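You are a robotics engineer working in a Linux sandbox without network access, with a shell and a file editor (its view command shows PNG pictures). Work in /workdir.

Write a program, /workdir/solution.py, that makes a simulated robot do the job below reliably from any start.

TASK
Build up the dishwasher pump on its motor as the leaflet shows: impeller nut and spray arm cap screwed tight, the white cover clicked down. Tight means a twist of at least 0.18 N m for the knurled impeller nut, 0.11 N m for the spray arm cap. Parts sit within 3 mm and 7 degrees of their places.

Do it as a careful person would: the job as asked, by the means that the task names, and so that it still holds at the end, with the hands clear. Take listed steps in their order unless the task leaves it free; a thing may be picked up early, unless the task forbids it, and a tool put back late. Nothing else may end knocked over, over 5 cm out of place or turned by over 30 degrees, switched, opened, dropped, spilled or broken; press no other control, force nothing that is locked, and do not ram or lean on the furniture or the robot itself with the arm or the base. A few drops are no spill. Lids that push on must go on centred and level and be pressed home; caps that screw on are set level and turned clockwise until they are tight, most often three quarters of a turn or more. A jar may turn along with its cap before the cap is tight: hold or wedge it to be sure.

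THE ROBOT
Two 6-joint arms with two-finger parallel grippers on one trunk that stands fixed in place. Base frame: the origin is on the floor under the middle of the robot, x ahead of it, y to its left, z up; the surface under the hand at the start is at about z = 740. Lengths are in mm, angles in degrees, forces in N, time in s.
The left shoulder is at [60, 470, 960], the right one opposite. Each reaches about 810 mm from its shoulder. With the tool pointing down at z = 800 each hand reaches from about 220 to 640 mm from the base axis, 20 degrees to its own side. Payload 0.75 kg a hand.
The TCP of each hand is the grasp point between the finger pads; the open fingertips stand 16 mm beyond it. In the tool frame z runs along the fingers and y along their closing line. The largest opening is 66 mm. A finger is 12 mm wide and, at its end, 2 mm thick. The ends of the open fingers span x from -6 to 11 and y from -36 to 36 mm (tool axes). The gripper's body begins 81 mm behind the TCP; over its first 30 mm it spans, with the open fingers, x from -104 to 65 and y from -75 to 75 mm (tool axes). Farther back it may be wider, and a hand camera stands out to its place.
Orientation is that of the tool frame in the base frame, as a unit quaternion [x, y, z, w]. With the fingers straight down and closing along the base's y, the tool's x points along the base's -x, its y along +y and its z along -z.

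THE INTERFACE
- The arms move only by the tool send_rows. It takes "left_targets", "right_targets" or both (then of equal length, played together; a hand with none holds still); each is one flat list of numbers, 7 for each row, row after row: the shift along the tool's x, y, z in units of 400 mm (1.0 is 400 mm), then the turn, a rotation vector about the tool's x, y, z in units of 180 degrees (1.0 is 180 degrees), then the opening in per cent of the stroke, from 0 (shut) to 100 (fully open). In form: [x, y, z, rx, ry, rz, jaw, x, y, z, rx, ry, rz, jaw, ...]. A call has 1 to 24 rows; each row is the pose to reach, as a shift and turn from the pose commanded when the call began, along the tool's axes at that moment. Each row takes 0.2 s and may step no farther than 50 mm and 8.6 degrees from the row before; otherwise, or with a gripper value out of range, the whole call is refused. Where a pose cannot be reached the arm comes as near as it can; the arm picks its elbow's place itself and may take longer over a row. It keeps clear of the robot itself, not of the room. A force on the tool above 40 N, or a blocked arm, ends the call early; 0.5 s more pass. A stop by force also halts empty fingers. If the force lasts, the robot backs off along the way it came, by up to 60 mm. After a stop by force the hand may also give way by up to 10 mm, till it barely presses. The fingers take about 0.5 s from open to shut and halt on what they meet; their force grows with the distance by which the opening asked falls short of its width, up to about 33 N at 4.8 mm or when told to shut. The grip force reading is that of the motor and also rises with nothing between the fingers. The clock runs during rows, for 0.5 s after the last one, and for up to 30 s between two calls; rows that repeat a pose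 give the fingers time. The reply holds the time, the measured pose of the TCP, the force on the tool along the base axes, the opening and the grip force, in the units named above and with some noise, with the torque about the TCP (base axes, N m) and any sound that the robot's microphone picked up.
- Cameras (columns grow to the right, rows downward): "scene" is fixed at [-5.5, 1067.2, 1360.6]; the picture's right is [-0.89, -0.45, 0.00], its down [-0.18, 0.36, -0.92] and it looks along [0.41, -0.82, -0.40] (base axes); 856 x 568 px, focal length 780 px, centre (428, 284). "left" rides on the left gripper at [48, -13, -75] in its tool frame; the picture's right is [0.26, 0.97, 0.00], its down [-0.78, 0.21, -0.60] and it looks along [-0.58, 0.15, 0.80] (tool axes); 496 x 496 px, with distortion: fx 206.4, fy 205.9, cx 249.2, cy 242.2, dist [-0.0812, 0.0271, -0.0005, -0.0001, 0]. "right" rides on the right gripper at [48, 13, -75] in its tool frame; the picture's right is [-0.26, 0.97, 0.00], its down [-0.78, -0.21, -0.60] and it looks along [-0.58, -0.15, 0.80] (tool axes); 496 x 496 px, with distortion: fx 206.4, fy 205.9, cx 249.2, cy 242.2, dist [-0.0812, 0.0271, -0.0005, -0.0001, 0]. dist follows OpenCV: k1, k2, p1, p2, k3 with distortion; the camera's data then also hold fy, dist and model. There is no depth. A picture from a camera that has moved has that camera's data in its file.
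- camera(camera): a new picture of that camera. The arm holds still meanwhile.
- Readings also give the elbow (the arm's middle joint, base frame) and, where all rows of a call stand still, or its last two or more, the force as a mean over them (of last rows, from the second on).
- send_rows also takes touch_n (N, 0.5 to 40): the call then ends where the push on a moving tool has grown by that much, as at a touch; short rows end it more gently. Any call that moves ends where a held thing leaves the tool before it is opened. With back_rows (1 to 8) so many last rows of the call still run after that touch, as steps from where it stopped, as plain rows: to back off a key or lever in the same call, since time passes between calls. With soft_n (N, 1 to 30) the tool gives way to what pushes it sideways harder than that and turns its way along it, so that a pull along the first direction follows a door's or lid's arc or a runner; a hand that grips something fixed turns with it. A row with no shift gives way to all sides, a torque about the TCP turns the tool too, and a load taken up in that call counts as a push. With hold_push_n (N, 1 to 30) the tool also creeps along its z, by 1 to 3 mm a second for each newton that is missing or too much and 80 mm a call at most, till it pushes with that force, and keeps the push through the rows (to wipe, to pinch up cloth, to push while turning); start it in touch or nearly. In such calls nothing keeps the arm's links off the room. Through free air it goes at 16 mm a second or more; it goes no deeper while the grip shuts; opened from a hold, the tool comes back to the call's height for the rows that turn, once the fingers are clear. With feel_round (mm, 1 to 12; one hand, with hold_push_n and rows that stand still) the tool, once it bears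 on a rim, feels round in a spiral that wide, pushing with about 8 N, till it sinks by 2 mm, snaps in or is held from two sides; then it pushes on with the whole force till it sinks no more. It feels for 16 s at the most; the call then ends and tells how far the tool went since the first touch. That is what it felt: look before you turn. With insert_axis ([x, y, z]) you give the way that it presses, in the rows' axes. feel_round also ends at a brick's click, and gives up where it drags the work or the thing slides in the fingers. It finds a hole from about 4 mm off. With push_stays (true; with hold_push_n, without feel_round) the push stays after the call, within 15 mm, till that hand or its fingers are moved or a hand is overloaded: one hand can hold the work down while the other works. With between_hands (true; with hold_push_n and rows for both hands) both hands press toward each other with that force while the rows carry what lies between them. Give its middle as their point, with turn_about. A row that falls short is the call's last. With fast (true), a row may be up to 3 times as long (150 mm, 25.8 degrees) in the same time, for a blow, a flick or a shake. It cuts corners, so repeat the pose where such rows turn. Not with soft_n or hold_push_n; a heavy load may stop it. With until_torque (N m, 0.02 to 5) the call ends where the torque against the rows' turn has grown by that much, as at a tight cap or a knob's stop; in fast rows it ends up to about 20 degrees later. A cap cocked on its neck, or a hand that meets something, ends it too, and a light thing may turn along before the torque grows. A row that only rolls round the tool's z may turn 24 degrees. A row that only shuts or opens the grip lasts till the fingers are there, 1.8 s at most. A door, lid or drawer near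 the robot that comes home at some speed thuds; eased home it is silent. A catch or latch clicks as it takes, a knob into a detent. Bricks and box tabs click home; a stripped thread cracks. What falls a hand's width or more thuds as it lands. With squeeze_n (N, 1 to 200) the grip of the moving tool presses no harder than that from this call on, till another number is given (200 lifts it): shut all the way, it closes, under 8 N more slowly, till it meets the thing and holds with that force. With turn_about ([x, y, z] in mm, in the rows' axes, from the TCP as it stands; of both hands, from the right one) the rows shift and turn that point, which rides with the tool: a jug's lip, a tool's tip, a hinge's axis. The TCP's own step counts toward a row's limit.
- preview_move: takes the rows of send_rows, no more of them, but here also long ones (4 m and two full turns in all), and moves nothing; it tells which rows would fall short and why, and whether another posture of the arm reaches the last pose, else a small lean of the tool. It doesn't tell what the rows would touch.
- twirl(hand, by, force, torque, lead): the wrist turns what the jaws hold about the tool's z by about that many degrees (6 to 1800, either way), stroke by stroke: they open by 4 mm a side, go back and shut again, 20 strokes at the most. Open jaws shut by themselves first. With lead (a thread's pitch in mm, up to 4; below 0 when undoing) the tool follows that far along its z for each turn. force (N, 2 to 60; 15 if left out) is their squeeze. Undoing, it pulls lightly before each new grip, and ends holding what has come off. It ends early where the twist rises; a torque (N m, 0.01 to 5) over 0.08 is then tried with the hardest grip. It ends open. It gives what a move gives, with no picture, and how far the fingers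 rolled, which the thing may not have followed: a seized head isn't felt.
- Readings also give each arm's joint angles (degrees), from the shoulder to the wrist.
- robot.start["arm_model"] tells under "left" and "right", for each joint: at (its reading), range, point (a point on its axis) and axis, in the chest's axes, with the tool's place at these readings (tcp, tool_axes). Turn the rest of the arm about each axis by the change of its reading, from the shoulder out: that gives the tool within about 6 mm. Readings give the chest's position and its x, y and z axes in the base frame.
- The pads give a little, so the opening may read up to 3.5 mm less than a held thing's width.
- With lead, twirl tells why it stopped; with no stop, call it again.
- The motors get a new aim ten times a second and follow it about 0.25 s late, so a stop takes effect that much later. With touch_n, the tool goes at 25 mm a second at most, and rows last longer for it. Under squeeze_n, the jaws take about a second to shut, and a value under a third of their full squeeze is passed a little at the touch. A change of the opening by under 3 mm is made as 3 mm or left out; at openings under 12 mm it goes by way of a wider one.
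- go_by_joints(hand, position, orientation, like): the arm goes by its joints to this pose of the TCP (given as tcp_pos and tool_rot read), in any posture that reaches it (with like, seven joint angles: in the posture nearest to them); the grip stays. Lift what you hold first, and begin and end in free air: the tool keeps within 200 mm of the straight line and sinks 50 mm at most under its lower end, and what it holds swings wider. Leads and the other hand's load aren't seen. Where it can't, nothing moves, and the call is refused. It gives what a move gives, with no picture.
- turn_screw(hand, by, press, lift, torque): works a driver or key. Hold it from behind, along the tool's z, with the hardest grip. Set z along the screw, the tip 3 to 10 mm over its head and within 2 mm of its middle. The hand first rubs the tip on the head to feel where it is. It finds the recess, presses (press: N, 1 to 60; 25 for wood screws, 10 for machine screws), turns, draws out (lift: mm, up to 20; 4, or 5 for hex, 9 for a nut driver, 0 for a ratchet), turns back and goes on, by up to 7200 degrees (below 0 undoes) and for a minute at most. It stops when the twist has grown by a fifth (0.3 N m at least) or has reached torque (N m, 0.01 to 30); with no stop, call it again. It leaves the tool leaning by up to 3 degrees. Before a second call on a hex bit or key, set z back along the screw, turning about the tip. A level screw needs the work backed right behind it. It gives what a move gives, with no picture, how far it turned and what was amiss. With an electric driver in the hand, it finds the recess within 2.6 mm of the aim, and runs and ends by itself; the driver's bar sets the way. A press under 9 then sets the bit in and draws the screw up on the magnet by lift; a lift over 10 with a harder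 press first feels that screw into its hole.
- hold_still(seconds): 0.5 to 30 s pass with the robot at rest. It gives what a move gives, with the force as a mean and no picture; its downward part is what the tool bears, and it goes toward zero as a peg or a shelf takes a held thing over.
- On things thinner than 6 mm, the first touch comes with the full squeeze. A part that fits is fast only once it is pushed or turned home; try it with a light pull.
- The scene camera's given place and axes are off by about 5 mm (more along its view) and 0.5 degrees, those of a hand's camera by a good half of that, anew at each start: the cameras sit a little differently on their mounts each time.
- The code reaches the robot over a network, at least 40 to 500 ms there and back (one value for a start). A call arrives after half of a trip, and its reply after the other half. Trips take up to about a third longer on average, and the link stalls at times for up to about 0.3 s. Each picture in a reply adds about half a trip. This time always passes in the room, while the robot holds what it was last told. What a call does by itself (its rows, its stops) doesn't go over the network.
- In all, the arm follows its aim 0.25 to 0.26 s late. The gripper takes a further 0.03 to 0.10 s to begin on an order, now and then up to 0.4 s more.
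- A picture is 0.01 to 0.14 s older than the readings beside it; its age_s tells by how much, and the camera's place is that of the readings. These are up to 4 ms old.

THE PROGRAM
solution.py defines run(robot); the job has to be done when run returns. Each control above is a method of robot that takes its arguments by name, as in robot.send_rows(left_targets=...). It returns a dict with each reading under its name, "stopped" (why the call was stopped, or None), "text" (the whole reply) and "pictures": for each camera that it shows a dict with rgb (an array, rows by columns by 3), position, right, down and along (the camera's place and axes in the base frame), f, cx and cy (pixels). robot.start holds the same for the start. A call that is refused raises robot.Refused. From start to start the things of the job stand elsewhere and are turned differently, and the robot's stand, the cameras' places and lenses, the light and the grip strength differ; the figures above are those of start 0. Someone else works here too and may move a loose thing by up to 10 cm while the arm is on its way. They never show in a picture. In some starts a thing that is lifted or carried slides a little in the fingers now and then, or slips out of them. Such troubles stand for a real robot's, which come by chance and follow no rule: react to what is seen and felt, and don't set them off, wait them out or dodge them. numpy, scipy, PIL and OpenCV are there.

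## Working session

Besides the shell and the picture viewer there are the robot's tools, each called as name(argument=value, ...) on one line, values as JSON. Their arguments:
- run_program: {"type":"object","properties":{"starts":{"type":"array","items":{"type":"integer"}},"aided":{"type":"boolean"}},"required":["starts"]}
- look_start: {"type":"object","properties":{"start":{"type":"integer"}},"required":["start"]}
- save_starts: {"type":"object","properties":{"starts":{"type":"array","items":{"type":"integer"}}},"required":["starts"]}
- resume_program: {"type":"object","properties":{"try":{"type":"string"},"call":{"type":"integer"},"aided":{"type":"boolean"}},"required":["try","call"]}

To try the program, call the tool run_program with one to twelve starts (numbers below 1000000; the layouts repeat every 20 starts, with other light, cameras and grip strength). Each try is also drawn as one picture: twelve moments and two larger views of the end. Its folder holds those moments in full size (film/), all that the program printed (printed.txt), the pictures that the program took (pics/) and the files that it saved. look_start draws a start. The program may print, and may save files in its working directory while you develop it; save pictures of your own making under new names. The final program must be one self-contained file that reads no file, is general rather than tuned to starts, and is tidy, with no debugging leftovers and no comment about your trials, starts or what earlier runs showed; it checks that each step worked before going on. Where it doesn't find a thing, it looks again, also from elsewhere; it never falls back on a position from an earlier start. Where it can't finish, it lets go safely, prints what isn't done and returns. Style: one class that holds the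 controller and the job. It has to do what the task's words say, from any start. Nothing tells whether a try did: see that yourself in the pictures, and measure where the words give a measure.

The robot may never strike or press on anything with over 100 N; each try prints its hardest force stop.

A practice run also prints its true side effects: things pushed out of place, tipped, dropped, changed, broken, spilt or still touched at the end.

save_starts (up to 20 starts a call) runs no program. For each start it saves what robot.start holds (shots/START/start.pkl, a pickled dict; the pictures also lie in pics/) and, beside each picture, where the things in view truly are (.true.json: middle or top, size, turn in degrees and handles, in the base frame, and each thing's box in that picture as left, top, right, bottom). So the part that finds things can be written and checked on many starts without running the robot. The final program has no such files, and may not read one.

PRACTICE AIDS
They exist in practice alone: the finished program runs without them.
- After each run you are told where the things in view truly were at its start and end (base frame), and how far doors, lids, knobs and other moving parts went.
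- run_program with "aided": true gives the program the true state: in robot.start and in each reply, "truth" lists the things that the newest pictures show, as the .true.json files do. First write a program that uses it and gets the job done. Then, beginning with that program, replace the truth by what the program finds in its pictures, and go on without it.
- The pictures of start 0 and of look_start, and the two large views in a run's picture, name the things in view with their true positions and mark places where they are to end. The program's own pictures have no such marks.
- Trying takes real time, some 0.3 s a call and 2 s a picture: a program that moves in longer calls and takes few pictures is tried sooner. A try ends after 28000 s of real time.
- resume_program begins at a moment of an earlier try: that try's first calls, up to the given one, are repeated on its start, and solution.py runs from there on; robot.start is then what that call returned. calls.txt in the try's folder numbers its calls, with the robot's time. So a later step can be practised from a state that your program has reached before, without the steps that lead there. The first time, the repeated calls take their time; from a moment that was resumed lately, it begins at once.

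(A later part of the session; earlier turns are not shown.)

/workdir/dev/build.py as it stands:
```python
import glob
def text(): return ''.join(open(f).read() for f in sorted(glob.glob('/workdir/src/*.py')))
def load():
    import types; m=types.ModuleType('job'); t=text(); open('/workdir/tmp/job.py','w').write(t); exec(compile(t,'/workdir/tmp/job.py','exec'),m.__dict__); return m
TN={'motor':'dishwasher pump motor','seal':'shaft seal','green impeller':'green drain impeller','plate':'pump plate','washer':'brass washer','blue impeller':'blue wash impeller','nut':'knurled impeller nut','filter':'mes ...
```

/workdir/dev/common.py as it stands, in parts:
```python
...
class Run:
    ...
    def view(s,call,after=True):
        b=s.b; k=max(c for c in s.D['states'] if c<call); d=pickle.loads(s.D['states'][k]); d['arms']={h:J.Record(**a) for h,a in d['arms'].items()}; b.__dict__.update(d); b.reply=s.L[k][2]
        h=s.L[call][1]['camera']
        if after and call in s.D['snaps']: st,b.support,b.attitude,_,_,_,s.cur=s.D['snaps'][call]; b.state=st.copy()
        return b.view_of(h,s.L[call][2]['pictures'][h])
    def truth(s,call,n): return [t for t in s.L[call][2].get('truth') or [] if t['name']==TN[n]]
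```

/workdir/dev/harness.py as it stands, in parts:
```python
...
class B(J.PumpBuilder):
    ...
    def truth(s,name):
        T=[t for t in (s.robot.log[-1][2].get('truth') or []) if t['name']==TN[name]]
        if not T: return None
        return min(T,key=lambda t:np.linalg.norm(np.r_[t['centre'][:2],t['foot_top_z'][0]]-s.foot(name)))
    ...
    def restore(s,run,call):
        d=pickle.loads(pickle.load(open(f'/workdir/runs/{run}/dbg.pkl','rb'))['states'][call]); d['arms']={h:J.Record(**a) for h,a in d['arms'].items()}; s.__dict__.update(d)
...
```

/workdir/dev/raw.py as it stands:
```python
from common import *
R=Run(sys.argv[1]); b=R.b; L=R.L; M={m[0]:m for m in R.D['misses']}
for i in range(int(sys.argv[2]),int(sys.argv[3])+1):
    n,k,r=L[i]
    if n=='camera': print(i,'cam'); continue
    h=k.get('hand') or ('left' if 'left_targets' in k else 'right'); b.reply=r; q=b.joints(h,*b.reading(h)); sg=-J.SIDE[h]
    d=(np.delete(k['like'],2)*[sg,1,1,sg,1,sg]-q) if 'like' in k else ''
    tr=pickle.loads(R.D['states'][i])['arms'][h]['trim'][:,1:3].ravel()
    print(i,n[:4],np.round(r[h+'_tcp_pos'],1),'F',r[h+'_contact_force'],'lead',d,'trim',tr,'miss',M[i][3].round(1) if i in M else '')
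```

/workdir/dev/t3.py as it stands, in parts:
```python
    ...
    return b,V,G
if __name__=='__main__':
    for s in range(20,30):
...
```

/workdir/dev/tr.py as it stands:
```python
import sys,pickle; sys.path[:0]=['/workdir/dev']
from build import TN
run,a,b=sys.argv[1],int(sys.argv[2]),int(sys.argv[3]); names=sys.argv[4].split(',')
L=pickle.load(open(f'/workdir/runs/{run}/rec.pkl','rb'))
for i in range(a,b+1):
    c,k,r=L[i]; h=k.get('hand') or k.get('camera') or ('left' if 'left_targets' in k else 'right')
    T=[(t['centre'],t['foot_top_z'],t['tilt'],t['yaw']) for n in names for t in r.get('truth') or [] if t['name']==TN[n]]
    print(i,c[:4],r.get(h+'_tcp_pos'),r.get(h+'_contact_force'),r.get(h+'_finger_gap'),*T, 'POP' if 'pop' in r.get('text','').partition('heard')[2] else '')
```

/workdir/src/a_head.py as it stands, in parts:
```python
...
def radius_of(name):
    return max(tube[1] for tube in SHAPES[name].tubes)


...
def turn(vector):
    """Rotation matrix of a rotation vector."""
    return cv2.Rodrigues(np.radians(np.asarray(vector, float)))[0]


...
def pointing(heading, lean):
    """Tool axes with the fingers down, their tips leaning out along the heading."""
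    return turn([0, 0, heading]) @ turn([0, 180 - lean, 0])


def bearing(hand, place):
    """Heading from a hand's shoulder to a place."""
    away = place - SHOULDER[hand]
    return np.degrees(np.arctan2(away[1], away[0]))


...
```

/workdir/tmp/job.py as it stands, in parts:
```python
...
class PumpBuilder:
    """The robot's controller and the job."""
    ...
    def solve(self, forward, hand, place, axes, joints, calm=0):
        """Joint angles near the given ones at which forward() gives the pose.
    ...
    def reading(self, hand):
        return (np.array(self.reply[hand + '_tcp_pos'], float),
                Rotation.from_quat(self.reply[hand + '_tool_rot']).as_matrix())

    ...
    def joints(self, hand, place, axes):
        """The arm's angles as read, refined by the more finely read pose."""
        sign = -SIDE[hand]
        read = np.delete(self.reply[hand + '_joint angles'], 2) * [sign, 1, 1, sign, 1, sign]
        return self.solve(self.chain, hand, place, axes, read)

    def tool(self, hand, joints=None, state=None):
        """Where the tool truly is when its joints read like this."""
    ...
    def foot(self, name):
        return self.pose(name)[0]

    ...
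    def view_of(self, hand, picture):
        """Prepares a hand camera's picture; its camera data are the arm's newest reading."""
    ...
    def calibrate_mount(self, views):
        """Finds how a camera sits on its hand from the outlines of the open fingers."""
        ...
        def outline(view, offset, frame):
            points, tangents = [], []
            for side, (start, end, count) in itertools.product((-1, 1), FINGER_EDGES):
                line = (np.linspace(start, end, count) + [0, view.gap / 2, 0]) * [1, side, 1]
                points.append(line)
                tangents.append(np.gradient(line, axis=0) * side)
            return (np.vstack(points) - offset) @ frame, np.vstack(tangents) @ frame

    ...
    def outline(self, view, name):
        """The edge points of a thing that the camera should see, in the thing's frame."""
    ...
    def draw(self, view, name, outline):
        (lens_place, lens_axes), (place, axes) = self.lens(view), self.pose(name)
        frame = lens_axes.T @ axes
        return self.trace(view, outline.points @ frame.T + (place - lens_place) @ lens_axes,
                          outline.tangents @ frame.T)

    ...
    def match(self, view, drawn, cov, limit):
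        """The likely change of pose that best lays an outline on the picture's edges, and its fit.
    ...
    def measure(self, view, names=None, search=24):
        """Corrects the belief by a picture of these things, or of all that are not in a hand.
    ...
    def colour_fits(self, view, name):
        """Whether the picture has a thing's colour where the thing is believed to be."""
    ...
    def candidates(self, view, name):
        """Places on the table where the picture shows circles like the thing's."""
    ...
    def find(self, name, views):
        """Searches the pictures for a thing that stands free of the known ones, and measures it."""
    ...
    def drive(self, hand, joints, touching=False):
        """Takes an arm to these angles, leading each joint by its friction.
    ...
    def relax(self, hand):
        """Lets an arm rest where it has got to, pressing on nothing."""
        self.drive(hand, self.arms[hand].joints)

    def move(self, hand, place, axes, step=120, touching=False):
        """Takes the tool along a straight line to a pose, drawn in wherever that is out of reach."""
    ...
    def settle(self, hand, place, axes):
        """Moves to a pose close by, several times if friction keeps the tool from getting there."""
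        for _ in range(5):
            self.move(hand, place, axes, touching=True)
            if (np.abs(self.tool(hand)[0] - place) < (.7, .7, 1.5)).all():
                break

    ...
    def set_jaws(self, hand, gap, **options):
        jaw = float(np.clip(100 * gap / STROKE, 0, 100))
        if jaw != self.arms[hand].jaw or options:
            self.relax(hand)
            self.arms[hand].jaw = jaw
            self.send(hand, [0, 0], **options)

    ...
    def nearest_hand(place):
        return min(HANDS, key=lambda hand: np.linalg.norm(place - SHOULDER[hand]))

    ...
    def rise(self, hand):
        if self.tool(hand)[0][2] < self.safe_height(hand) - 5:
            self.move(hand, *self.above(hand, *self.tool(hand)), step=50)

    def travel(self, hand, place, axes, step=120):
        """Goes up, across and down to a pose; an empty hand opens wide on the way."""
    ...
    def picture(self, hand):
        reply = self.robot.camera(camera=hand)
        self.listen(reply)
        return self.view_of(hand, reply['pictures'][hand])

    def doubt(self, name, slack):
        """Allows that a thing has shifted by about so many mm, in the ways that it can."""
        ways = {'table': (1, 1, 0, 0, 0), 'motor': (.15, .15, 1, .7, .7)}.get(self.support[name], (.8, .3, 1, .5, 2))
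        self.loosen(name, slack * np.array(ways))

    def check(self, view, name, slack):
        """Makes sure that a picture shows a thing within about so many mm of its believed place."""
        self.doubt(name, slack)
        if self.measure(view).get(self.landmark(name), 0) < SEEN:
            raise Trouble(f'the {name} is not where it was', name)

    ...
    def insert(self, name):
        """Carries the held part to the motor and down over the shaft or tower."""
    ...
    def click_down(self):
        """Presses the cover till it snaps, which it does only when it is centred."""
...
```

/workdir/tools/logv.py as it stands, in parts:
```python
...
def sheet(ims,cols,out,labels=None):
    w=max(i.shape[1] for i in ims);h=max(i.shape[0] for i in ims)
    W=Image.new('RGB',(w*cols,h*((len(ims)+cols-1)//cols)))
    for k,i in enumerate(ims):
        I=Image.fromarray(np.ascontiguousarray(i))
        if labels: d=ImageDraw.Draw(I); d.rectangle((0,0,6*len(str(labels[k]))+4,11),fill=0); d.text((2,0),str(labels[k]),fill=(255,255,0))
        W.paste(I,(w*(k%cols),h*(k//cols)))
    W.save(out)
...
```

```bash
cd /workdir; grep -v 'g[0-9.]* Fz\|shut\|torque grew' runs/048_start13/trace.txt | sed -E 's/T \[[^]]*\] //' | cut -c1-120
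```

```text
[829] screw cap
[842]    stroke 288 F [-1.7, -1.9, 0.0] [  0.8  -0.8 184.9] gap 38.5 yaw 9.0
[851]    stroke 287 F [1.7, 3.0, 1.8] [  0.7  -0.3 185.8] gap 38.5 yaw 99.0
[863]    stroke 288 F [1.7, 0.9, 5.1] [  0.7  -0.4 185.3] gap 39.8 yaw 173.0
[873]    stroke 244 F [0.8, 1.4, 0.2] [  0.3  -0.2 185.3] gap 38.8 yaw -69.0
[884]    stroke 3 F [-2.0, -2.7, 0.6] [  1.8  -1.1 192. ] gap 38.0 yaw -72.0
[886]    stroke 5 F [0.4, 0.5, 1.6] [  1.8  -1.2 192. ] gap 38.0 yaw -77.0
[901]    stroke 2 F [-3.5, -3.2, 0.9] [  1.   -0.9 190.3] gap 38.8 yaw -78.0
[903]    stroke 3 F [-2.8, -1.5, -0.3] [  1.   -1.  190.3] gap 38.8 yaw -81.0
[907] check_seat right cap 167
[910] undo
[924]    stroke -47 F [-4.3, -3.7, -0.9] [ -0.4   0.5 192.1] gap 38.2 yaw -33.0
[933]   STOP  ['heard: pop']
[933]    stroke -287 F [0.6, 1.2, 0.4] [  0.5  -0.9 195. ] gap 38.5 yaw -117.0
[941]    stroke -287 F [2.3, 3.1, 4.3] [  1.4   0.4 194.1] gap 39.8 yaw 170.0
[951]    stroke -287 F [0.8, -2.1, 0.4] [  1.2   0.3 195.1] gap 38.5 yaw 94.0
[959]    stroke -287 F [3.3, 3.0, 1.4] [  2.1   0.3 192.7] gap 39.8 yaw 20.0
[967]    stroke -287 F [0.9, -1.4, -0.3] [  1.5  -0.  191.8] gap 38.5 yaw -57.0
[971] click_down
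[977] press_cover right
[1000]    cover 0.1 -0.0 75.6 t0.1 (-1 2 74 t0)
[1000] centre_cover right
[1013] close_on right head 66 lean 0
[1039]    cover -0.4 0.3 81.1 t0.3 (0 0 75 t0)
[1039] press_cover right
[1055]   STOP  ['heard: snap']
[1058]    cover -0.4 0.3 81.1 t0.3 (0 0 74 t0)
[1058] screw cap
[1071]    stroke 287 F [1.3, 0.1, 0.6] [  1.8   1.2 183.8] gap 39.2 yaw 16.0
[1082]   STOP  ['heard: pop']
[1082]    stroke 288 F [-2.6, -1.8, 0.5] [  2.   2. 188.] gap 38.5 yaw 100.0
[1086] TROUBLE the cover came loose
[1086] click_down
[1091] press_cover right
[1106]   STOP  ['heard: snap']
[1109]    cover 1.3 1.3 75.3 t0.5 (0 0 74 t0)
[1109] screw cap
[1123]    stroke 288 F [1.7, 1.1, 0.1] [  2.    1.2 187.6] gap 39.8 yaw 176.0
[1133]    stroke 73 F [-1.2, -0.8, -0.2] [  2.1   1.1 190.1] gap 38.5 yaw 103.0
[1147]    stroke 6 F [-2.0, -1.5, 0.0] [  3.    0.7 191.2] gap 38.8 yaw 97.0
[1149]    stroke 5 F [3.0, 3.9, 1.7] [  2.9   0.7 191.2] gap 38.8 yaw 92.0
[1160]    stroke 3 F [-2.1, -2.5, -0.4] [  2.6   1.4 192.9] gap 38.0 yaw 89.0
[1162]    stroke 2 F [-1.1, -2.1, -0.4] [  2.6   1.4 193. ] gap 38.0 yaw 87.0
[1166] check_seat right cap 167
[1169] undo
[1183]    stroke -48 F [-3.3, -3.2, 0.0] [  0.5   0.8 193.3] gap 38.0 yaw 125.0
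[1192]    stroke -287 F [0.0, -2.1, 1.6] [  0.9  -1.1 192.3] gap 38.5 yaw 34.0
[1200]   STOP  ['heard: pop']
[1200]    stroke -287 F [5.2, 4.7, 5.0] [  3.9   0.4 191.9] gap 38.2 yaw -48.0
[1208]    stroke -287 F [0.4, 0.5, -0.6] [  2.6  -0.4 193. ] gap 38.8 yaw -120.0
[1216]    stroke -287 F [0.4, 0.5, 0.4] [  3.3  -0.8 193.5] gap 39.8 yaw 165.0
[1224]    stroke -287 F [-1.6, -2.1, 0.6] [  3.8  -0.3 197. ] gap 38.5 yaw 92.0
[1228] click_down
[1234] press_cover right
[1248]   STOP  ['heard: snap']
[1251]    cover 1.1 0.7 75.2 t0.1 (0 0 74 t0)
[1251] screw cap
[1264]    stroke 287 F [0.9, 0.5, 0.8] [  0.5  -0.2 182.2] gap 38.8 yaw 162.0
[1273]    stroke 288 F [2.1, 3.0, 4.7] [  0.8   1.  186.9] gap 39.8 yaw -124.0
[1282]    stroke 288 F [-1.2, -0.8, 2.2] [  0.8   0.7 185. ] gap 38.5 yaw -51.0
[1291]    stroke 176 F [2.8, 1.5, 4.3] [  1.4   1.  185.9] gap 38.8 yaw 149.0
[1302]    stroke 4 F [-1.7, -2.5, 0.3] [  1.8   1.  191.4] gap 37.8 yaw 145.0
[1304]    stroke 5 F [2.8, 2.2, 4.8] [  1.9   1.1 191.4] gap 37.8 yaw 140.0
[1315]    stroke 2 F [-1.5, -3.0, 0.4] [  1.6   0.8 191.5] gap 38.0 yaw 139.0
[1317]    stroke 2 F [-1.1, -1.3, -0.1] [  1.5   0.8 191.5] gap 38.0 yaw 138.0
[1321] check_seat right cap 167
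```

```bash
cd /workdir; cat > dev/x_cycle2.py <<'E'
import sys; sys.path.insert(0,'/workdir/dev'); import harness
import numpy as np
J=harness.J
def make(run,call,n):
    def job(b):
        b.restore(run,call); b.cur='cap'; name='cap'; part=J.PARTS[name]; h=b.nearest_hand(b.foot('motor')); arm=b.arms[h]; head=J.bearing(h,b.foot('motor'))
        pose=lambda a,r:(np.r_[b.foot(name)[:2],740+part.seat+part.grip+18+a],J.pointing(head+r,0))
        def start():
            b.travel(h,*pose(45,0)); b.check(b.picture(h),'motor',4); b.set_jaws(h,part.width+18); b.move(h,*pose(8,0),step=20)
        start()
        for k in range(n):
            s=1 if k<2 or k%2==0 else -1
            b.drive(h,np.r_[arm.joints[:5],-140*s]); b.doubt(name,1.5); b.check(b.picture(h),'motor',1); b.settle(h,*pose(0,140*s))
            p0,A=b.tool(h); f=b.foot(name); y0=b.truth('cap')['yaw']
            b.set_jaws(h,0,squeeze_n=3); c=b.clicked; p1=b.tool(h)[0]; r1=b.reading(h)[0]
            q=arm.joints
            if k==0:
                q=b.solve(b.tool,h,p1-2.5*J.UP,b.tool(h)[1],arm.joints); b.drive(h,q,True)
            else: b.relax(h); q=arm.joints
            t0=b.reply['clock']; b.drive(h,np.r_[q[:5],140*s],True); R=J.turn([0,0,head])
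            b.say('S',s,'e',((f-p0)@R)[:2],'mv',((p1-p0)@R)[:2],'end',(b.reading(h)[0]-r1)@R,'F',b.reply[h+'_contact_force']@R,'turn',(y0-b.truth('cap')['yaw'])*s%360,'t%.1f'%(b.reply['clock']-t0),'' if b.clicked else 'pop' if c else 'POP')
            b.set_jaws(h,part.width+18)
            if not b.clicked:
                b.rise(h); b.drive(h,np.r_[arm.joints[:5],0]); b.click_down(); b.cur='cap'; start()
    return lambda robot: harness.run(robot,job,call)
E
cat > solution.py <<'E'
import sys; sys.path.insert(0,'/workdir/dev'); import x_cycle2
run=x_cycle2.make('047_start13',829,30)
E
```

```text
(no output)
```

resume_program(try="047_start13", call=829, aided=true)

```text
start 13: the program ran to its end; ended at 925 s after 102 calls; force stops 0; side effects: washer cap is still touched; picture: runs/049_start13/film.png
truly, at the start (base frame, mm): dishwasher pump motor middle [527.0, -56.0, 801.0], turned -124.0 degrees; shaft seal middle [419.0, 127.0, 748.0], turned -91.0 degrees; green drain impeller middle [431.0, 206.0, 758.0], turned -91.0 degrees; pump plate middle [438.0, 341.0, 750.0], turned -102.0 degrees; brass washer middle [489.0, 125.0, 748.0], turned -91.0 degrees; blue wash impeller middle [575.0, 153.0, 754.0], turned -91.0 degrees; mesh filter middle [608.0, 302.0, 766.0], turned -91.0 degrees; red bearing ring middle [495.0, -227.0, 748.0], turned -90.0 degrees; red bearing ring middle [448.0, -342.0, 748.0], turned -168.0 degrees; spray arm middle [525.0, -412.0, 753.0], turned 0.0 degrees; knurled impeller nut middle [655.0, 151.0, 750.0], turned -91.0 degrees; pump cover middle [605.0, -267.0, 795.0], turned -90.0 degrees; spray arm cap middle [415.0, -267.0, 757.0], turned -90.0 degrees; spray arm tray middle [525.0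, -327.0, 746.0], turned -90.0 degrees; wide pump tray middle [537.0, 239.0, 746.0], turned -91.0 degrees
truly, at the end (base frame, mm): dishwasher pump motor middle [400.0, -55.0, 801.0], turned -135.0 degrees; mesh filter middle [399.0, -56.0, 809.0], turned -129.0 degrees; red bearing ring middle [399.0, -55.0, 902.0], turned -169.0 degrees; spray arm middle [399.0, -55.0, 889.0], turned 11.0 degrees; pump cover middle [400.0, -55.0, 865.0], turned -59.0 degrees; spray arm cap middle [400.0, -55.0, 924.0], turned 109.0 degrees; spray arm tray middle [525.0, -327.0, 746.0], turned -90.0 degrees; wide pump tray middle [537.0, 239.0, 746.0], turned -91.0 degrees; pump leaflet middle [820.0, -52.0, 873.0], turned -90.0 degrees
calls 932 clock 925.2 cpu 2
```

```bash
cd /workdir; grep '\] S \|TROUBLE' runs/049_start13/trace.txt | cut -c1-130
```

```text
[844] S 1 e [-0.1 -0.5] mv [ 0.  -1.1] end [ 1.1  0.7 -8.7] F [ 0.9 -0.2  1.6] turn 276.0 t4.4 
[857] S 1 e [ 0.4 -0.4] mv [ 0.5 -0.8] end [ 0.1  0.2 -5.8] F [4.4 0.3 2.5] turn 270.0 t4.4 
[866] S 1 e [-0.8  0.1] mv [-0.  -1.3] end [-0.7  1.1 -5.8] F [2.3 1.3 0. ] turn 271.0 t4.4 
[875] S -1 e [-0.3 -0.5] mv [ 0.3 -0.4] end [ 0.1 -1.4 -6.1] F [ 4.6 -0.   2.1] turn 279.0 t4.3 
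[884] S 1 e [-0.1 -0.2] mv [ 0.2 -1. ] end [-0.5  0.4 -4.2] F [-2.4  0.4 -2.4] turn 279.0 t4.4 
[893] S -1 e [ 0.  -0.4] mv [-0.1 -1.1] end [ 0.6 -0.3 -5.2] F [6.8 0.2 2.3] turn 278.0 t4.3 
[902] S 1 e [-0.6  0.1] mv [ 0.4 -1.6] end [-1.3  1.4 -5.7] F [2.5 0.2 2.2] turn 278.0 t4.5 
[911] S -1 e [-0.3  0.1] mv [ 0.6 -0.1] end [ 0.1 -1.2 -5.8] F [ 5.  -0.5  3.2] turn 280.0 t4.3 
[920] S 1 e [-0.1 -0.3] mv [ 0.2 -1.2] end [-0.5  0.6 -4.1] F [2.7 1.  4. ] turn 280.0 t4.4 
[930] S -1 e [ 0.8 -0.2] mv [ 0.3 -0.8] end [ 1.2 -0.7  9. ] F [ 0.8 -0.2  9.4] turn 274.0 t4.4 
```

```bash
cd /workdir; tail -5 runs/049_start13/trace.txt | cut -c1-200; python dev/tr.py 049_start13 911 931 cap | cut -c1-150; python dev/raw.py 049_start13 915 931 | cut -c1-170
```

```text
[920] S 1 e [-0.1 -0.3] mv [ 0.2 -1.2] end [-0.5  0.6 -4.1] F [2.7 1.  4. ] turn 280.0 t4.4 
[924]   0.5 0.3 167.7 t0.6 (0 0 169 t0) .63 m.72 g57.5 Fz-1
[928]    shut 39.0 tool miss [ 0.2 -0.8 -0.7] F [2.4, 1.3, 0.2]
[930] S -1 e [ 0.8 -0.2] mv [ 0.3 -0.8] end [ 1.2 -0.7  9. ] F [ 0.8 -0.2  9.4] turn 274.0 t4.4 
[931]   STOP stopped (right hand): the held thing left the tool; the commanded pose is now the measured one []
911 go_b [399.3, -50.1, 922.6] [3.5, 3.6, 3.2] 38.8 ([400.0, -55.0, 924.0], [910.0, 937.0], 0, 114.0) 
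912 go_b [399.5, -50.1, 921.9] [-1.7, -1.6, -3.2] 38.5 ([400.0, -55.0, 924.0], [910.0, 937.0], 0, 114.0) 
913 send [399.6, -50.1, 922.2] [-1.5, -1.7, -0.6] 57.5 ([400.0, -55.0, 924.0], [910.0, 937.0], 0, 114.0) 
914 go_b [399.6, -50.0, 922.3] [-1.0, -1.4, -0.4] 57.5 ([400.0, -55.0, 924.0], [910.0, 937.0], 0, 114.0) 
915 came None None None ([400.0, -55.0, 924.0], [910.0, 937.0], 0, 114.0) 
916 go_b [398.1, -49.7, 927.0] [4.7, 4.5, 1.6] 57.5 ([400.0, -55.0, 924.0], [910.0, 937.0], 0, 114.0) 
917 go_b [398.3, -49.9, 927.1] [-0.6, -2.4, -0.5] 57.5 ([400.0, -55.0, 924.0], [910.0, 937.0], 0, 114.0) 
918 send [399.1, -50.3, 927.2] [2.3, 1.7, 2.6] 38.5 ([400.0, -55.0, 924.0], [910.0, 937.0], 0, 114.0) 
919 go_b [399.0, -50.4, 927.2] [-2.5, -2.9, -0.5] 38.5 ([400.0, -55.0, 924.0], [910.0, 937.0], 0, 114.0) 
920 go_b [398.3, -50.3, 923.1] [0.9, 2.7, 4.0] 38.5 ([400.0, -55.0, 922.0], [908.0, 936.0], 0, -166.0) 
921 go_b [398.1, -50.4, 923.1] [-1.3, -1.0, -3.6] 38.5 ([400.0, -55.0, 922.0], [909.0, 936.0], 0, -166.0) 
922 send [398.2, -49.9, 923.2] [1.0, 1.1, -0.4] 57.5 ([400.0, -55.0, 922.0], [909.0, 936.0], 0, -166.0) 
923 go_b [398.2, -49.9, 923.2] [-1.5, -0.4, -1.1] 57.5 ([400.0, -55.0, 922.0], [909.0, 936.0], 0, -166.0) 
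924 came None None None ([400.0, -55.0, 922.0], [909.0, 936.0], 0, -166.0) 
925 go_b [398.0, -49.6, 925.9] [2.5, 2.5, -0.8] 57.5 ([400.0, -55.0, 922.0], [909.0, 936.0], 0, -166.0) 
926 go_b [397.1, -50.7, 926.8] [3.0, 3.5, 0.3] 57.5 ([400.0, -55.0, 922.0], [909.0, 936.0], 0, -166.0) 
927 go_b [397.0, -50.3, 926.9] [2.6, 2.6, 0.2] 57.5 ([400.0, -55.0, 922.0], [909.0, 936.0], 0, -166.0) 
928 send [397.9, -51.0, 927.5] [2.4, 1.3, 0.2] 39.0 ([400.0, -55.0, 922.0], [908.0, 936.0], 0, -167.0) 
929 go_b [397.9, -51.0, 927.5] [-0.3, -0.9, -0.2] 39.0 ([400.0, -55.0, 922.0], [909.0, 936.0], 0, -167.0) 
930 go_b [399.2, -50.5, 936.5] [0.6, 0.5, 9.4] 38.5 ([400.0, -55.0, 924.0], [910.0, 937.0], 0, 108.0) 
931 go_b [399.3, -50.6, 936.7] [-1.4, -1.1, 1.4] 37.2 ([400.0, -55.0, 924.0], [910.0, 937.0], 0, 109.0) 
915 cam
916 go_b [398.1 -49.7 927. ] F [4.7, 4.5, 1.6] lead [-0.18 -2.96  0.27  0.18 -0.48 -0.09] trim [ 0.03 -0.07  0.16  0.02] miss [ 0.1  0.3 -1. ]
917 go_b [398.3 -49.9 927.1] F [-0.6, -2.4, -0.5] lead [ 0.04 -1.48 -0.42  0.04 -0.04 -0.  ] trim [ 0.03 -0.07  0.16  0.02] miss 
918 send [399.1 -50.3 927.2] F [2.3, 1.7, 2.6] lead  trim [ 0.03 -0.07  0.16  0.02] miss 
919 go_b [399.  -50.4 927.2] F [-2.5, -2.9, -0.5] lead [ 0.   -1.46 -0.48  0.04  0.   -0.03] trim [ 0.03 -0.07  0.16  0.02] miss 
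920 go_b [398.3 -50.3 923.1] F [0.9, 2.7, 4.0] lead [ 0.04 -1.95 -0.37 -0.24 -0.1   0.3 ] trim [ 0.03 -0.07  0.16  0.02] miss 
921 go_b [398.1 -50.4 923.1] F [-1.3, -1.0, -3.6] lead [-0.05 -1.45 -0.5   0.15  0.    0.07] trim [ 0.03 -0.07  0.16  0.02] miss 
922 send [398.2 -49.9 923.2] F [1.0, 1.1, -0.4] lead  trim [ 0.03 -0.07  0.16  0.02] miss 
923 go_b [398.2 -49.9 923.2] F [-1.5, -0.4, -1.1] lead [-0.04 -1.4  -0.59  0.16  0.15  0.2 ] trim [ 0.03 -0.07  0.16  0.02] miss 
924 cam
925 go_b [398.  -49.6 925.9] F [2.5, 2.5, -0.8] lead [ 0.09 -3.12  0.3   0.06 -0.34 -0.4 ] trim [ 0.03 -0.07  0.16  0.02] miss [ 0.7  0.2 -2.3]
926 go_b [397.1 -50.7 926.8] F [3.0, 3.5, 0.3] lead [-0.14 -2.71 -0.26  0.1   0.27 -0.01] trim [ 0.03 -0.07  0.16  0.02] miss [-0.8  0.2 -1.4]
927 go_b [397.  -50.3 926.9] F [2.6, 2.6, 0.2] lead [-0.03 -1.45 -0.47  0.05  0.1  -0.07] trim [ 0.03 -0.07  0.16  0.02] miss 
928 send [397.9 -51.  927.5] F [2.4, 1.3, 0.2] lead  trim [ 0.03 -0.07  0.16  0.02] miss 
929 go_b [397.9 -51.  927.5] F [-0.3, -0.9, -0.2] lead [ 0.01 -1.49 -0.41  0.04 -0.03 -0.03] trim [ 0.03 -0.07  0.16  0.02] miss 
930 go_b [399.2 -50.5 936.5] F [0.6, 0.5, 9.4] lead [ 0.   -0.69 -0.14  0.25 -0.1  -0.16] trim [ 0.03 -0.07  0.16  0.02] miss 
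931 go_b [399.3 -50.6 936.7] F [-1.4, -1.1, 1.4] lead [-0.01 -1.55 -0.26  0.12 -0.2  -0.05] trim [ 0.03 -0.07  0.16  0.02] miss 
```

```bash
cd /workdir; f=runs/047_start1/trace.txt; sed -n '/pick washer 0/,/pick washer 1/p' $f | cut -c1-130; sed -n '/pick lower ring 0/,/check_seat right lower/p' $f | cut -c1-130; sed -n '/pick spray/,/check_seat right spray/p' $f | cut -c1-130
```

```text
[227] pick washer 0
[227] close_on left head -32 lean 8
[231]   92.3 154.8 3.1 t0.1 (91 155 4 t0) .80 m.00 g65.9 Fz1
[236]   92.4 154.8 3.1 t0.1 (91 155 4 t0) .74 m.00 g42.2 Fz1
[240]    shut 21.1 tool miss [ 0.2 -0.1 -0.2] F [-1.4, -0.1, 1.2]
[243]   92.5 153.6 40.3 t0.4 (92 154 40 t0) .71 m.00 g21.1 Fz-2
[247]   STOP stopped (left hand): the held thing left the tool; the commanded pose is now the measured one ['heard: thud']
[247] TROUBLE stopped (left hand): the held thing left the tool; the commanded pose is now the measured one
[251] search washer
[255]   92.8 166.6 -0.6 t0.5 (90 167 4 t0) .82 m.68 g65.9 Fz-1
[255] found 92.8 166.6 -0.6 t0.5 (90 167 4 t0)
[255] pick washer 1
[672] pick lower ring 0
[672] close_on right head 37 lean 15
[678]   113.7 -185.3 4.5 t0.1 (116 -185 4 t0) .74 m.00 g65.9 Fz2
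[683]   113.5 -185.0 4.5 t0.1 (116 -185 4 t0) .75 m.00 g59.9 Fz1
[690]    shut 38.1 tool miss [-0.6  1.4  0.6] F [0.6, 0.8, 0.2]
[693]   114.3 -182.7 38.8 t0.4 (116 -183 39 t0) .68 m.00 g38.1 Fz-2
[700]   -0.4 -2.1 190.9 t2.6 (-2 -2 190 t4) .65 m.76 g37.7 Fz-2 SHIFT[-0.2 -0.2 -5.6]0.15>0.65
[702]   0.1 0.1 183.1 t0.2 (-2 0 183 t1) .65 m.78 g37.7 Fz2 ->185
[704]   0.5 -1.1 179.2 t0.1 (-2 -1 179 t1) .65 m.75 g37.7 Fz0 ->179
[706]   0.1 0.1 179.5 t0.2 (-2 0 180 t1) .64 m.77 g37.7 Fz0 ->179
[708]   2.0 0.4 170.3 t12.2 (-1 0 166 t11) .75 m.76 g37.7 Fz1 ->174 SHIFT[1.2 1.7 0.4]0.36>0.76
[709]   STOP stopped (right hand): the held thing left the tool; the commanded pose is now the measured one []
[709] TROUBLE stopped (right hand): the held thing left the tool; the commanded pose is now the measured one
[709] put_back lower ring
[730] search lower ring
[769]   1.1 -0.2 170.1 t1.2 (-1 0 162 t13) .59 m.77 g65.9 Fz-1 ->169 SHIFT[ 1.2 -0.3  0.1]0.38>0.58
[769] found 1.1 -0.2 170.1 t1.2 (-1 0 162 t13)
[769] pick lower ring 1
[769] close_on right head 58 lean 17
[771]   1.7 0.2 169.3 t4.5 (-1 0 162 t13) .65 m.81 g65.9 Fz-2
[776]   1.9 0.4 169.0 t4.8 (-1 0 162 t13) .62 m.80 g59.9 Fz1
[783]    shut 37.7 tool miss [-0.5  0.5 -0.2] F [-1.9, -1.0, -0.4]
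[786]   0.8 1.7 201.3 t13.7 (-2 1 196 t13) .69 m.81 g37.7 Fz-1 SHIFT[ 0.4  0.4 -2.1]0.47>0.69
[786] TROUBLE the lower ring cannot be brought there as it sits in the fingers
[786] put_back lower ring
[806] search lower ring
[810]   114.8 -186.8 5.1 t0.7 (115 -186 4 t0) .71 m.69 g65.9 Fz-3
[810] found 114.8 -186.8 5.1 t0.7 (115 -186 4 t0)
[810] pick lower ring 2
[810] close_on right head 82 lean 16
[815]   115.2 -186.9 4.2 t0.1 (115 -186 4 t0) .78 m.50 g65.9 Fz0
[820]   115.1 -186.5 3.6 t0.6 (115 -186 4 t0) .78 m.18 g59.9 Fz1
[825]    shut 39.2 tool miss [-0.2  0.1  0.4] F [-1.6, -1.1, -0.1]
[828]   116.2 -186.3 39.8 t0.7 (116 -186 41 t0) .67 m.00 g39.2 Fz-3
[835]   -1.0 -1.6 195.9 t0.3 (-3 -1 196 t1) .66 m.77 g39.2 Fz-2
[837]   0.3 -0.4 181.2 t0.1 (-2 0 181 t1) .65 m.78 g39.2 Fz2 ->185
[839]   -0.4 -1.3 177.0 t0.4 (-2 -1 177 t1) .61 m.77 g39.2 Fz-1 ->179
[841]   1.0 1.0 181.7 t0.4 (-1 1 182 t1) .65 m.78 g39.2 Fz-1 ->179
[843]   -0.0 -0.6 174.8 t0.2 (-2 0 175 t1) .63 m.79 g39.2 Fz3 ->179
[845]   0.4 -0.7 173.4 t0.0 (-1 0 173 t2) .61 m.78 g39.2 Fz1 ->174
[847]   1.3 0.5 165.4 t3.6 (-1 0 165 t3) .68 m.79 g39.2 Fz3 ->169 SHIFT[ 0.2  0.4 -0.2]0.57>0.68
[849]   1.3 0.4 160.1 t3.6 (-1 0 159 t4) .58 m.78 g39.2 Fz1 ->160
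[852]   1.3 0.3 137.6 t3.9 (-1 0 137 t4) .60 m.77 g39.2 Fz3 ->137
[857] check_seat right lower ring 133
[860] pick spray arm 0
[866]   124.4 -373.8 2.9 t0.1 (124 -373 4 t0) .70 m.00 g65.9 Fz1
[866] close_on right head -7 lean 22
[872]   123.2 -372.9 3.0 t0.1 (124 -373 4 t0) .73 m.00 g65.9 Fz1
[875]   123.2 -372.9 3.0 t0.1 (124 -373 4 t0) .62 m.00 g65.9 Fz1
[883]    shut 49.6 tool miss [0.3 1.  0.7] F [-1.1, 0.4, -0.1]
[886]   123.1 -371.7 36.7 t0.4 (123 -372 37 t0) .64 m.00 g49.6 Fz-3
[886] blade -6.597511501809837
[895]   -2.8 0.8 195.4 t0.4 (-5 0 193 t1) .60 m.74 g49.6 Fz-3
[897]   0.5 -0.9 182.7 t0.2 (-1 -1 181 t1) .59 m.77 g49.6 Fz0 ->185
[899]   0.1 -0.6 174.5 t0.1 (-2 -1 173 t1) .58 m.76 g49.6 Fz1 ->179
[901]   0.6 -0.0 173.7 t0.1 (-1 0 172 t1) .59 m.75 g49.6 Fz-2 ->174
[903]   1.0 0.0 168.0 t0.3 (-1 0 167 t1) .60 m.78 g49.6 Fz-1 ->169
[905]   1.1 0.0 160.3 t0.1 (-1 0 158 t1) .54 m.77 g49.6 Fz2 ->160
[908]   1.0 -0.1 143.1 t0.1 (-1 0 142 t1) .47 m.76 g49.6 Fz-0 ->144
[913] check_seat right spray arm 141
```

```bash
cd /workdir; cat dev/show.py; rm -f tmp/s.png; python dev/tr.py 047_start1 704 706 'lower ring,cover,motor,filter' | cut -c1-260; python dev/show.py 047_start1 702 706 843
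```

```text
from common import *
R=Run(sys.argv[1]); ims=[]; lab=[]; raw='raw' in sys.argv
for c in [int(a) for a in sys.argv[2:] if a.isdigit()]:
    v=R.view(c); b=R.b; names=[n for n in b.support if np.linalg.norm(b.foot(n)-b.lens(v)[0])<300]
    im=overlay(b,v,[] if raw else names,2)[:860]; im=((im/255.)**.75*255).astype(np.uint8)
    ims.append(cv2.resize(im[::-1,::-1],None,fx=.66,fy=.66,interpolation=cv2.INTER_AREA)); lab.append(c)
sheet(ims,min(3,len(ims)),'/workdir/tmp/s.png',lab)
704 came None None None ([385.0, 51.0, 924.0], [919.0, 928.0], 1, -77.0) ([409.0, -240.0, 748.0], [744.0, 752.0], 0, 59.0) ([387.0, 52.0, 865.0], [814.0, 916.0], 0, -66.0) ([387.0, 52.0, 801.0], [740.0, 863.0], 0, -68.0) ([386.0, 52.0, 809.0], [786.0, 831.0], 
705 go_b [384.2, 47.3, 946.1] [-1.7, -4.6, 0.0] 37.7 ([384.0, 52.0, 924.0], [920.0, 929.0], 1, -77.0) ([409.0, -240.0, 748.0], [744.0, 752.0], 0, 59.0) ([387.0, 52.0, 865.0], [814.0, 916.0], 0, -66.0) ([387.0, 52.0, 801.0], [740.0, 863.0], 0, -68.0) ([386.0, 5
706 came None None None ([385.0, 52.0, 925.0], [920.0, 929.0], 1, -77.0) ([409.0, -240.0, 748.0], [744.0, 752.0], 0, 59.0) ([387.0, 52.0, 865.0], [814.0, 916.0], 0, -66.0) ([387.0, 52.0, 801.0], [740.0, 863.0], 0, -68.0) ([386.0, 52.0, 809.0], [786.0, 831.0], 
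```

View /workdir/tmp/s.png

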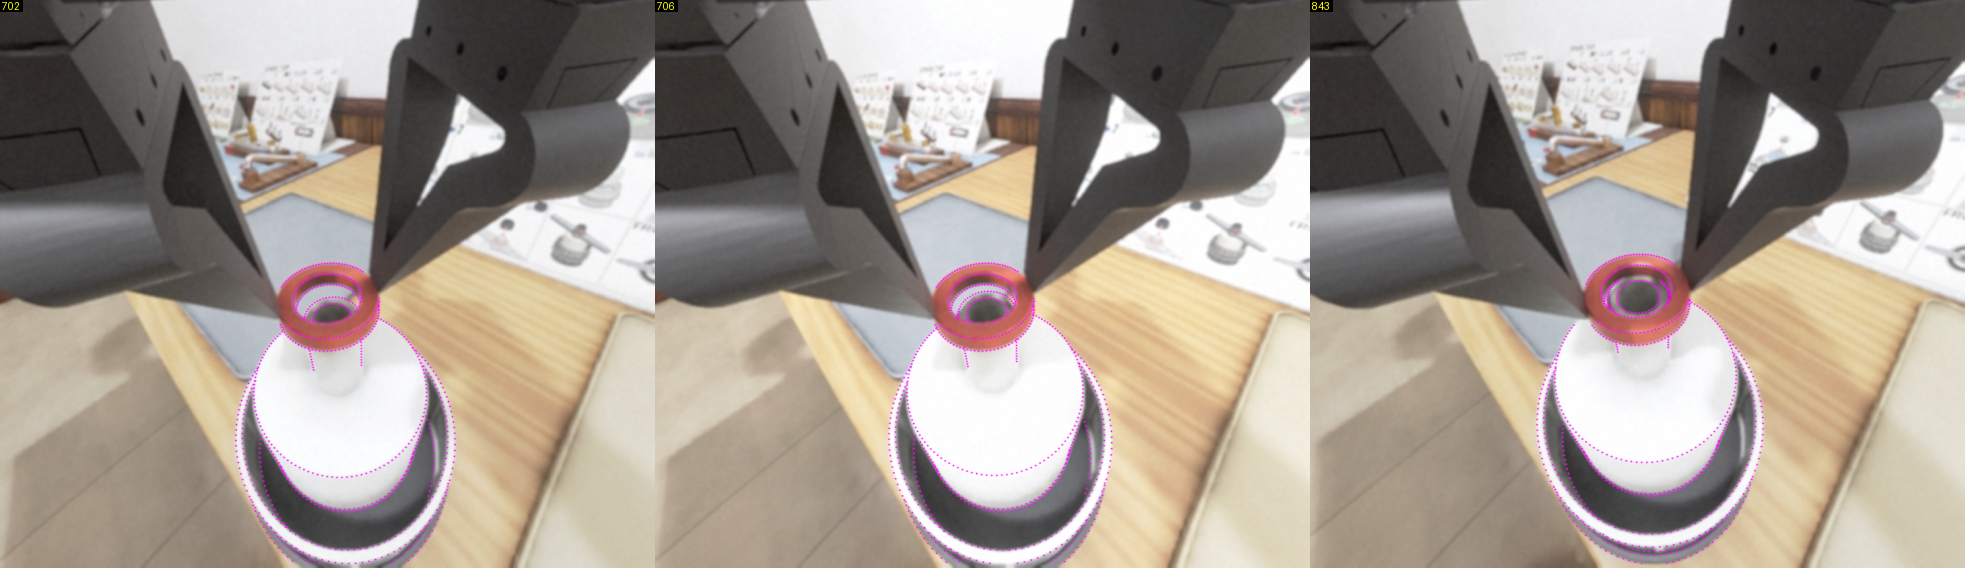

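```bash
cd /workdir; python dev/tr.py 047_start1 707 713 'lower ring' | cut -c1-120;  python dev/tr.py 047_start1 243 250 'washer' | cut -c1-120; cat > dev/t14.py <<'E'
from common import *
def resurvey(run,verbose=()):
    L=pickle.load(open(f'/workdir/runs/{run}/rec.pkl','rb')); b=J.PumpBuilder(types.SimpleNamespace(start=L[0][2])); V={h:[] for h in J.HANDS}; last=None
    for c,k,r in L[1:]:
        if c=='camera':
            h=k['camera']; b.reply=last; V[h].append(b.view_of(h,r['pictures'][h]))
            if len(V['left'])==4: break
        else: last=r
    for h in reversed(J.HANDS):
        views=V[h]; b.calibrate_mount(views)
        names=[n for n in J.PARTS if J.PARTS[n].hand==h]+['motor']*('motor' not in b.support)
        for n in sorted(names,key=lambda n:(J.SHAPES[n].colour in('pale','black'),-J.radius_of(n))):
            if n in verbose:
                keep=b.state.copy(),b.cov.copy(),dict(b.support)
                for i,v in enumerate(views):
                    for p in b.candidates(v,n)[:4]:
                        b.lay(n,p,40); o=b.outline(v,n)
                        if len(o.points)>=12: print(i,p,'share %.2f'%o.share,b.colour_fits(v,n),'fit %.2f'%b.match(v,b.draw(v,n,o),np.diag([1,1,1,0,0,0]),2)[1])
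                b.state,b.cov,b.support=keep
            if not b.find(n,views): print(run,'MISSING',n)
        for v in views: b.measure(v)
    return b,V
if __name__=='__main__':
    b,V=resurvey(sys.argv[1],sys.argv[2:])
    h=J.PARTS[sys.argv[2]].hand if len(sys.argv)>2 and sys.argv[2] in J.PARTS else 'right'
    sheet([np.clip(v.image,0,255).astype(np.uint8)[::-1,::-1] for v in V[h]],4,'/workdir/tmp/s.png',list(range(4)))
E
cd dev; rm -f ../tmp/s.png; OMP_NUM_THREADS=1 python t14.py 047_start1 cover
```

```text
707 go_b [385.5, 46.7, 936.6] [1.4, 2.0, 0.8] 37.7 ([386.0, 52.0, 916.0], [907.0, 925.0], 10, -77.0) ([409.0, -240.0, 74
708 came None None None ([386.0, 52.0, 916.0], [906.0, 925.0], 11, -76.0) ([409.0, -240.0, 748.0], [744.0, 752.0], 0, 59
709 go_b [384.7, 45.5, 934.8] [-2.2, -3.5, -0.9] 19.2 ([386.0, 52.0, 913.0], [902.0, 923.0], 13, -76.0) ([409.0, -240.0,
710 go_b [383.9, 45.9, 969.2] [0.2, -0.8, -1.7] 0.0 ([386.0, 52.0, 913.0], [902.0, 923.0], 13, -76.0) ([409.0, -240.0, 7
711 go_b [439.9, -46.5, 967.7] [4.4, 4.7, 0.7] 0.0 ([386.0, 52.0, 913.0], [902.0, 923.0], 13, -76.0) ([409.0, -240.0, 74
712 go_b [496.8, -139.0, 966.1] [4.8, 3.2, 0.4] 0.0 ([386.0, 52.0, 913.0], [902.0, 923.0], 13, -76.0) ([409.0, -240.0, 7
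713 go_b [498.5, -140.5, 881.8] [0.0, 0.7, 1.5] 0.0 ([386.0, 52.0, 913.0], [902.0, 923.0], 13, -76.0) ([409.0, -240.0, 7
243 came None None None ([481.0, 206.0, 784.0], [780.0, 788.0], 0, -90.0) 
244 go_b [483.0, 205.0, 834.6] [0.2, -0.4, -2.0] 21.1 ([482.0, 205.0, 820.0], [816.0, 824.0], 0, -90.0) 
245 go_b [482.7, 205.1, 870.0] [-0.3, 0.5, -2.1] 21.1 ([481.0, 205.0, 855.0], [851.0, 859.0], 0, -90.0) 
246 go_b [482.1, 205.7, 905.9] [-0.6, 0.2, -1.6] 21.8 ([481.0, 206.0, 891.0], [887.0, 895.0], 0, -90.0) 
247 go_b [482.5, 205.6, 907.6] [1.5, -0.4, 1.2] 0.0 ([479.0, 219.0, 748.0], [744.0, 752.0], 0, -98.0) 
248 go_b [482.5, 205.8, 907.6] [-0.1, 0.3, -0.8] 0.0 ([479.0, 219.0, 748.0], [744.0, 752.0], 0, -98.0) 
249 send [482.6, 205.7, 907.8] [0.5, 0.1, 0.5] 12.9 ([479.0, 219.0, 748.0], [744.0, 752.0], 0, -98.0) 
250 go_b [482.9, 205.8, 916.9] [1.2, -0.5, -1.9] 12.9 ([479.0, 219.0, 748.0], [744.0, 752.0], 0, -98.0) 
047_start1 MISSING motor
0 [681.3   95.05] share 1.00 True fit 0.18
0 [613.8   27.55] share 1.00 False fit 0.21
0 [600.05  48.8 ] share 1.00 False fit 0.20
0 [ 457.55 -161.2 ] share 1.00 False fit 0.19
1 [ 610.05 -207.45] share 1.00 True fit 0.43
1 [ 503.8 -158.7] share 0.76 True fit 0.37
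1 [ 750.05 -314.95] share 1.00 False fit 0.16
1 [ 768.8 -313.7] share 1.00 False fit 0.10
2 [ 750.05 -348.7 ] share 1.00 False fit 0.17
2 [ 775.05 -439.95] share 1.00 False fit 0.15
2 [ 518.8 -241.2] share 0.96 True fit 0.18
2 [ 733.8  -437.45] share 1.00 False fit 0.15
3 [ 765.05 -319.95] share 1.00 False fit 0.20
3 [ 740.05 -441.2 ] share 1.00 False fit 0.22
3 [ 390.05 -317.45] share 0.79 True fit 0.25
3 [ 741.3 -451.2] share 1.00 False fit 0.14
047_start1 MISSING cover
```

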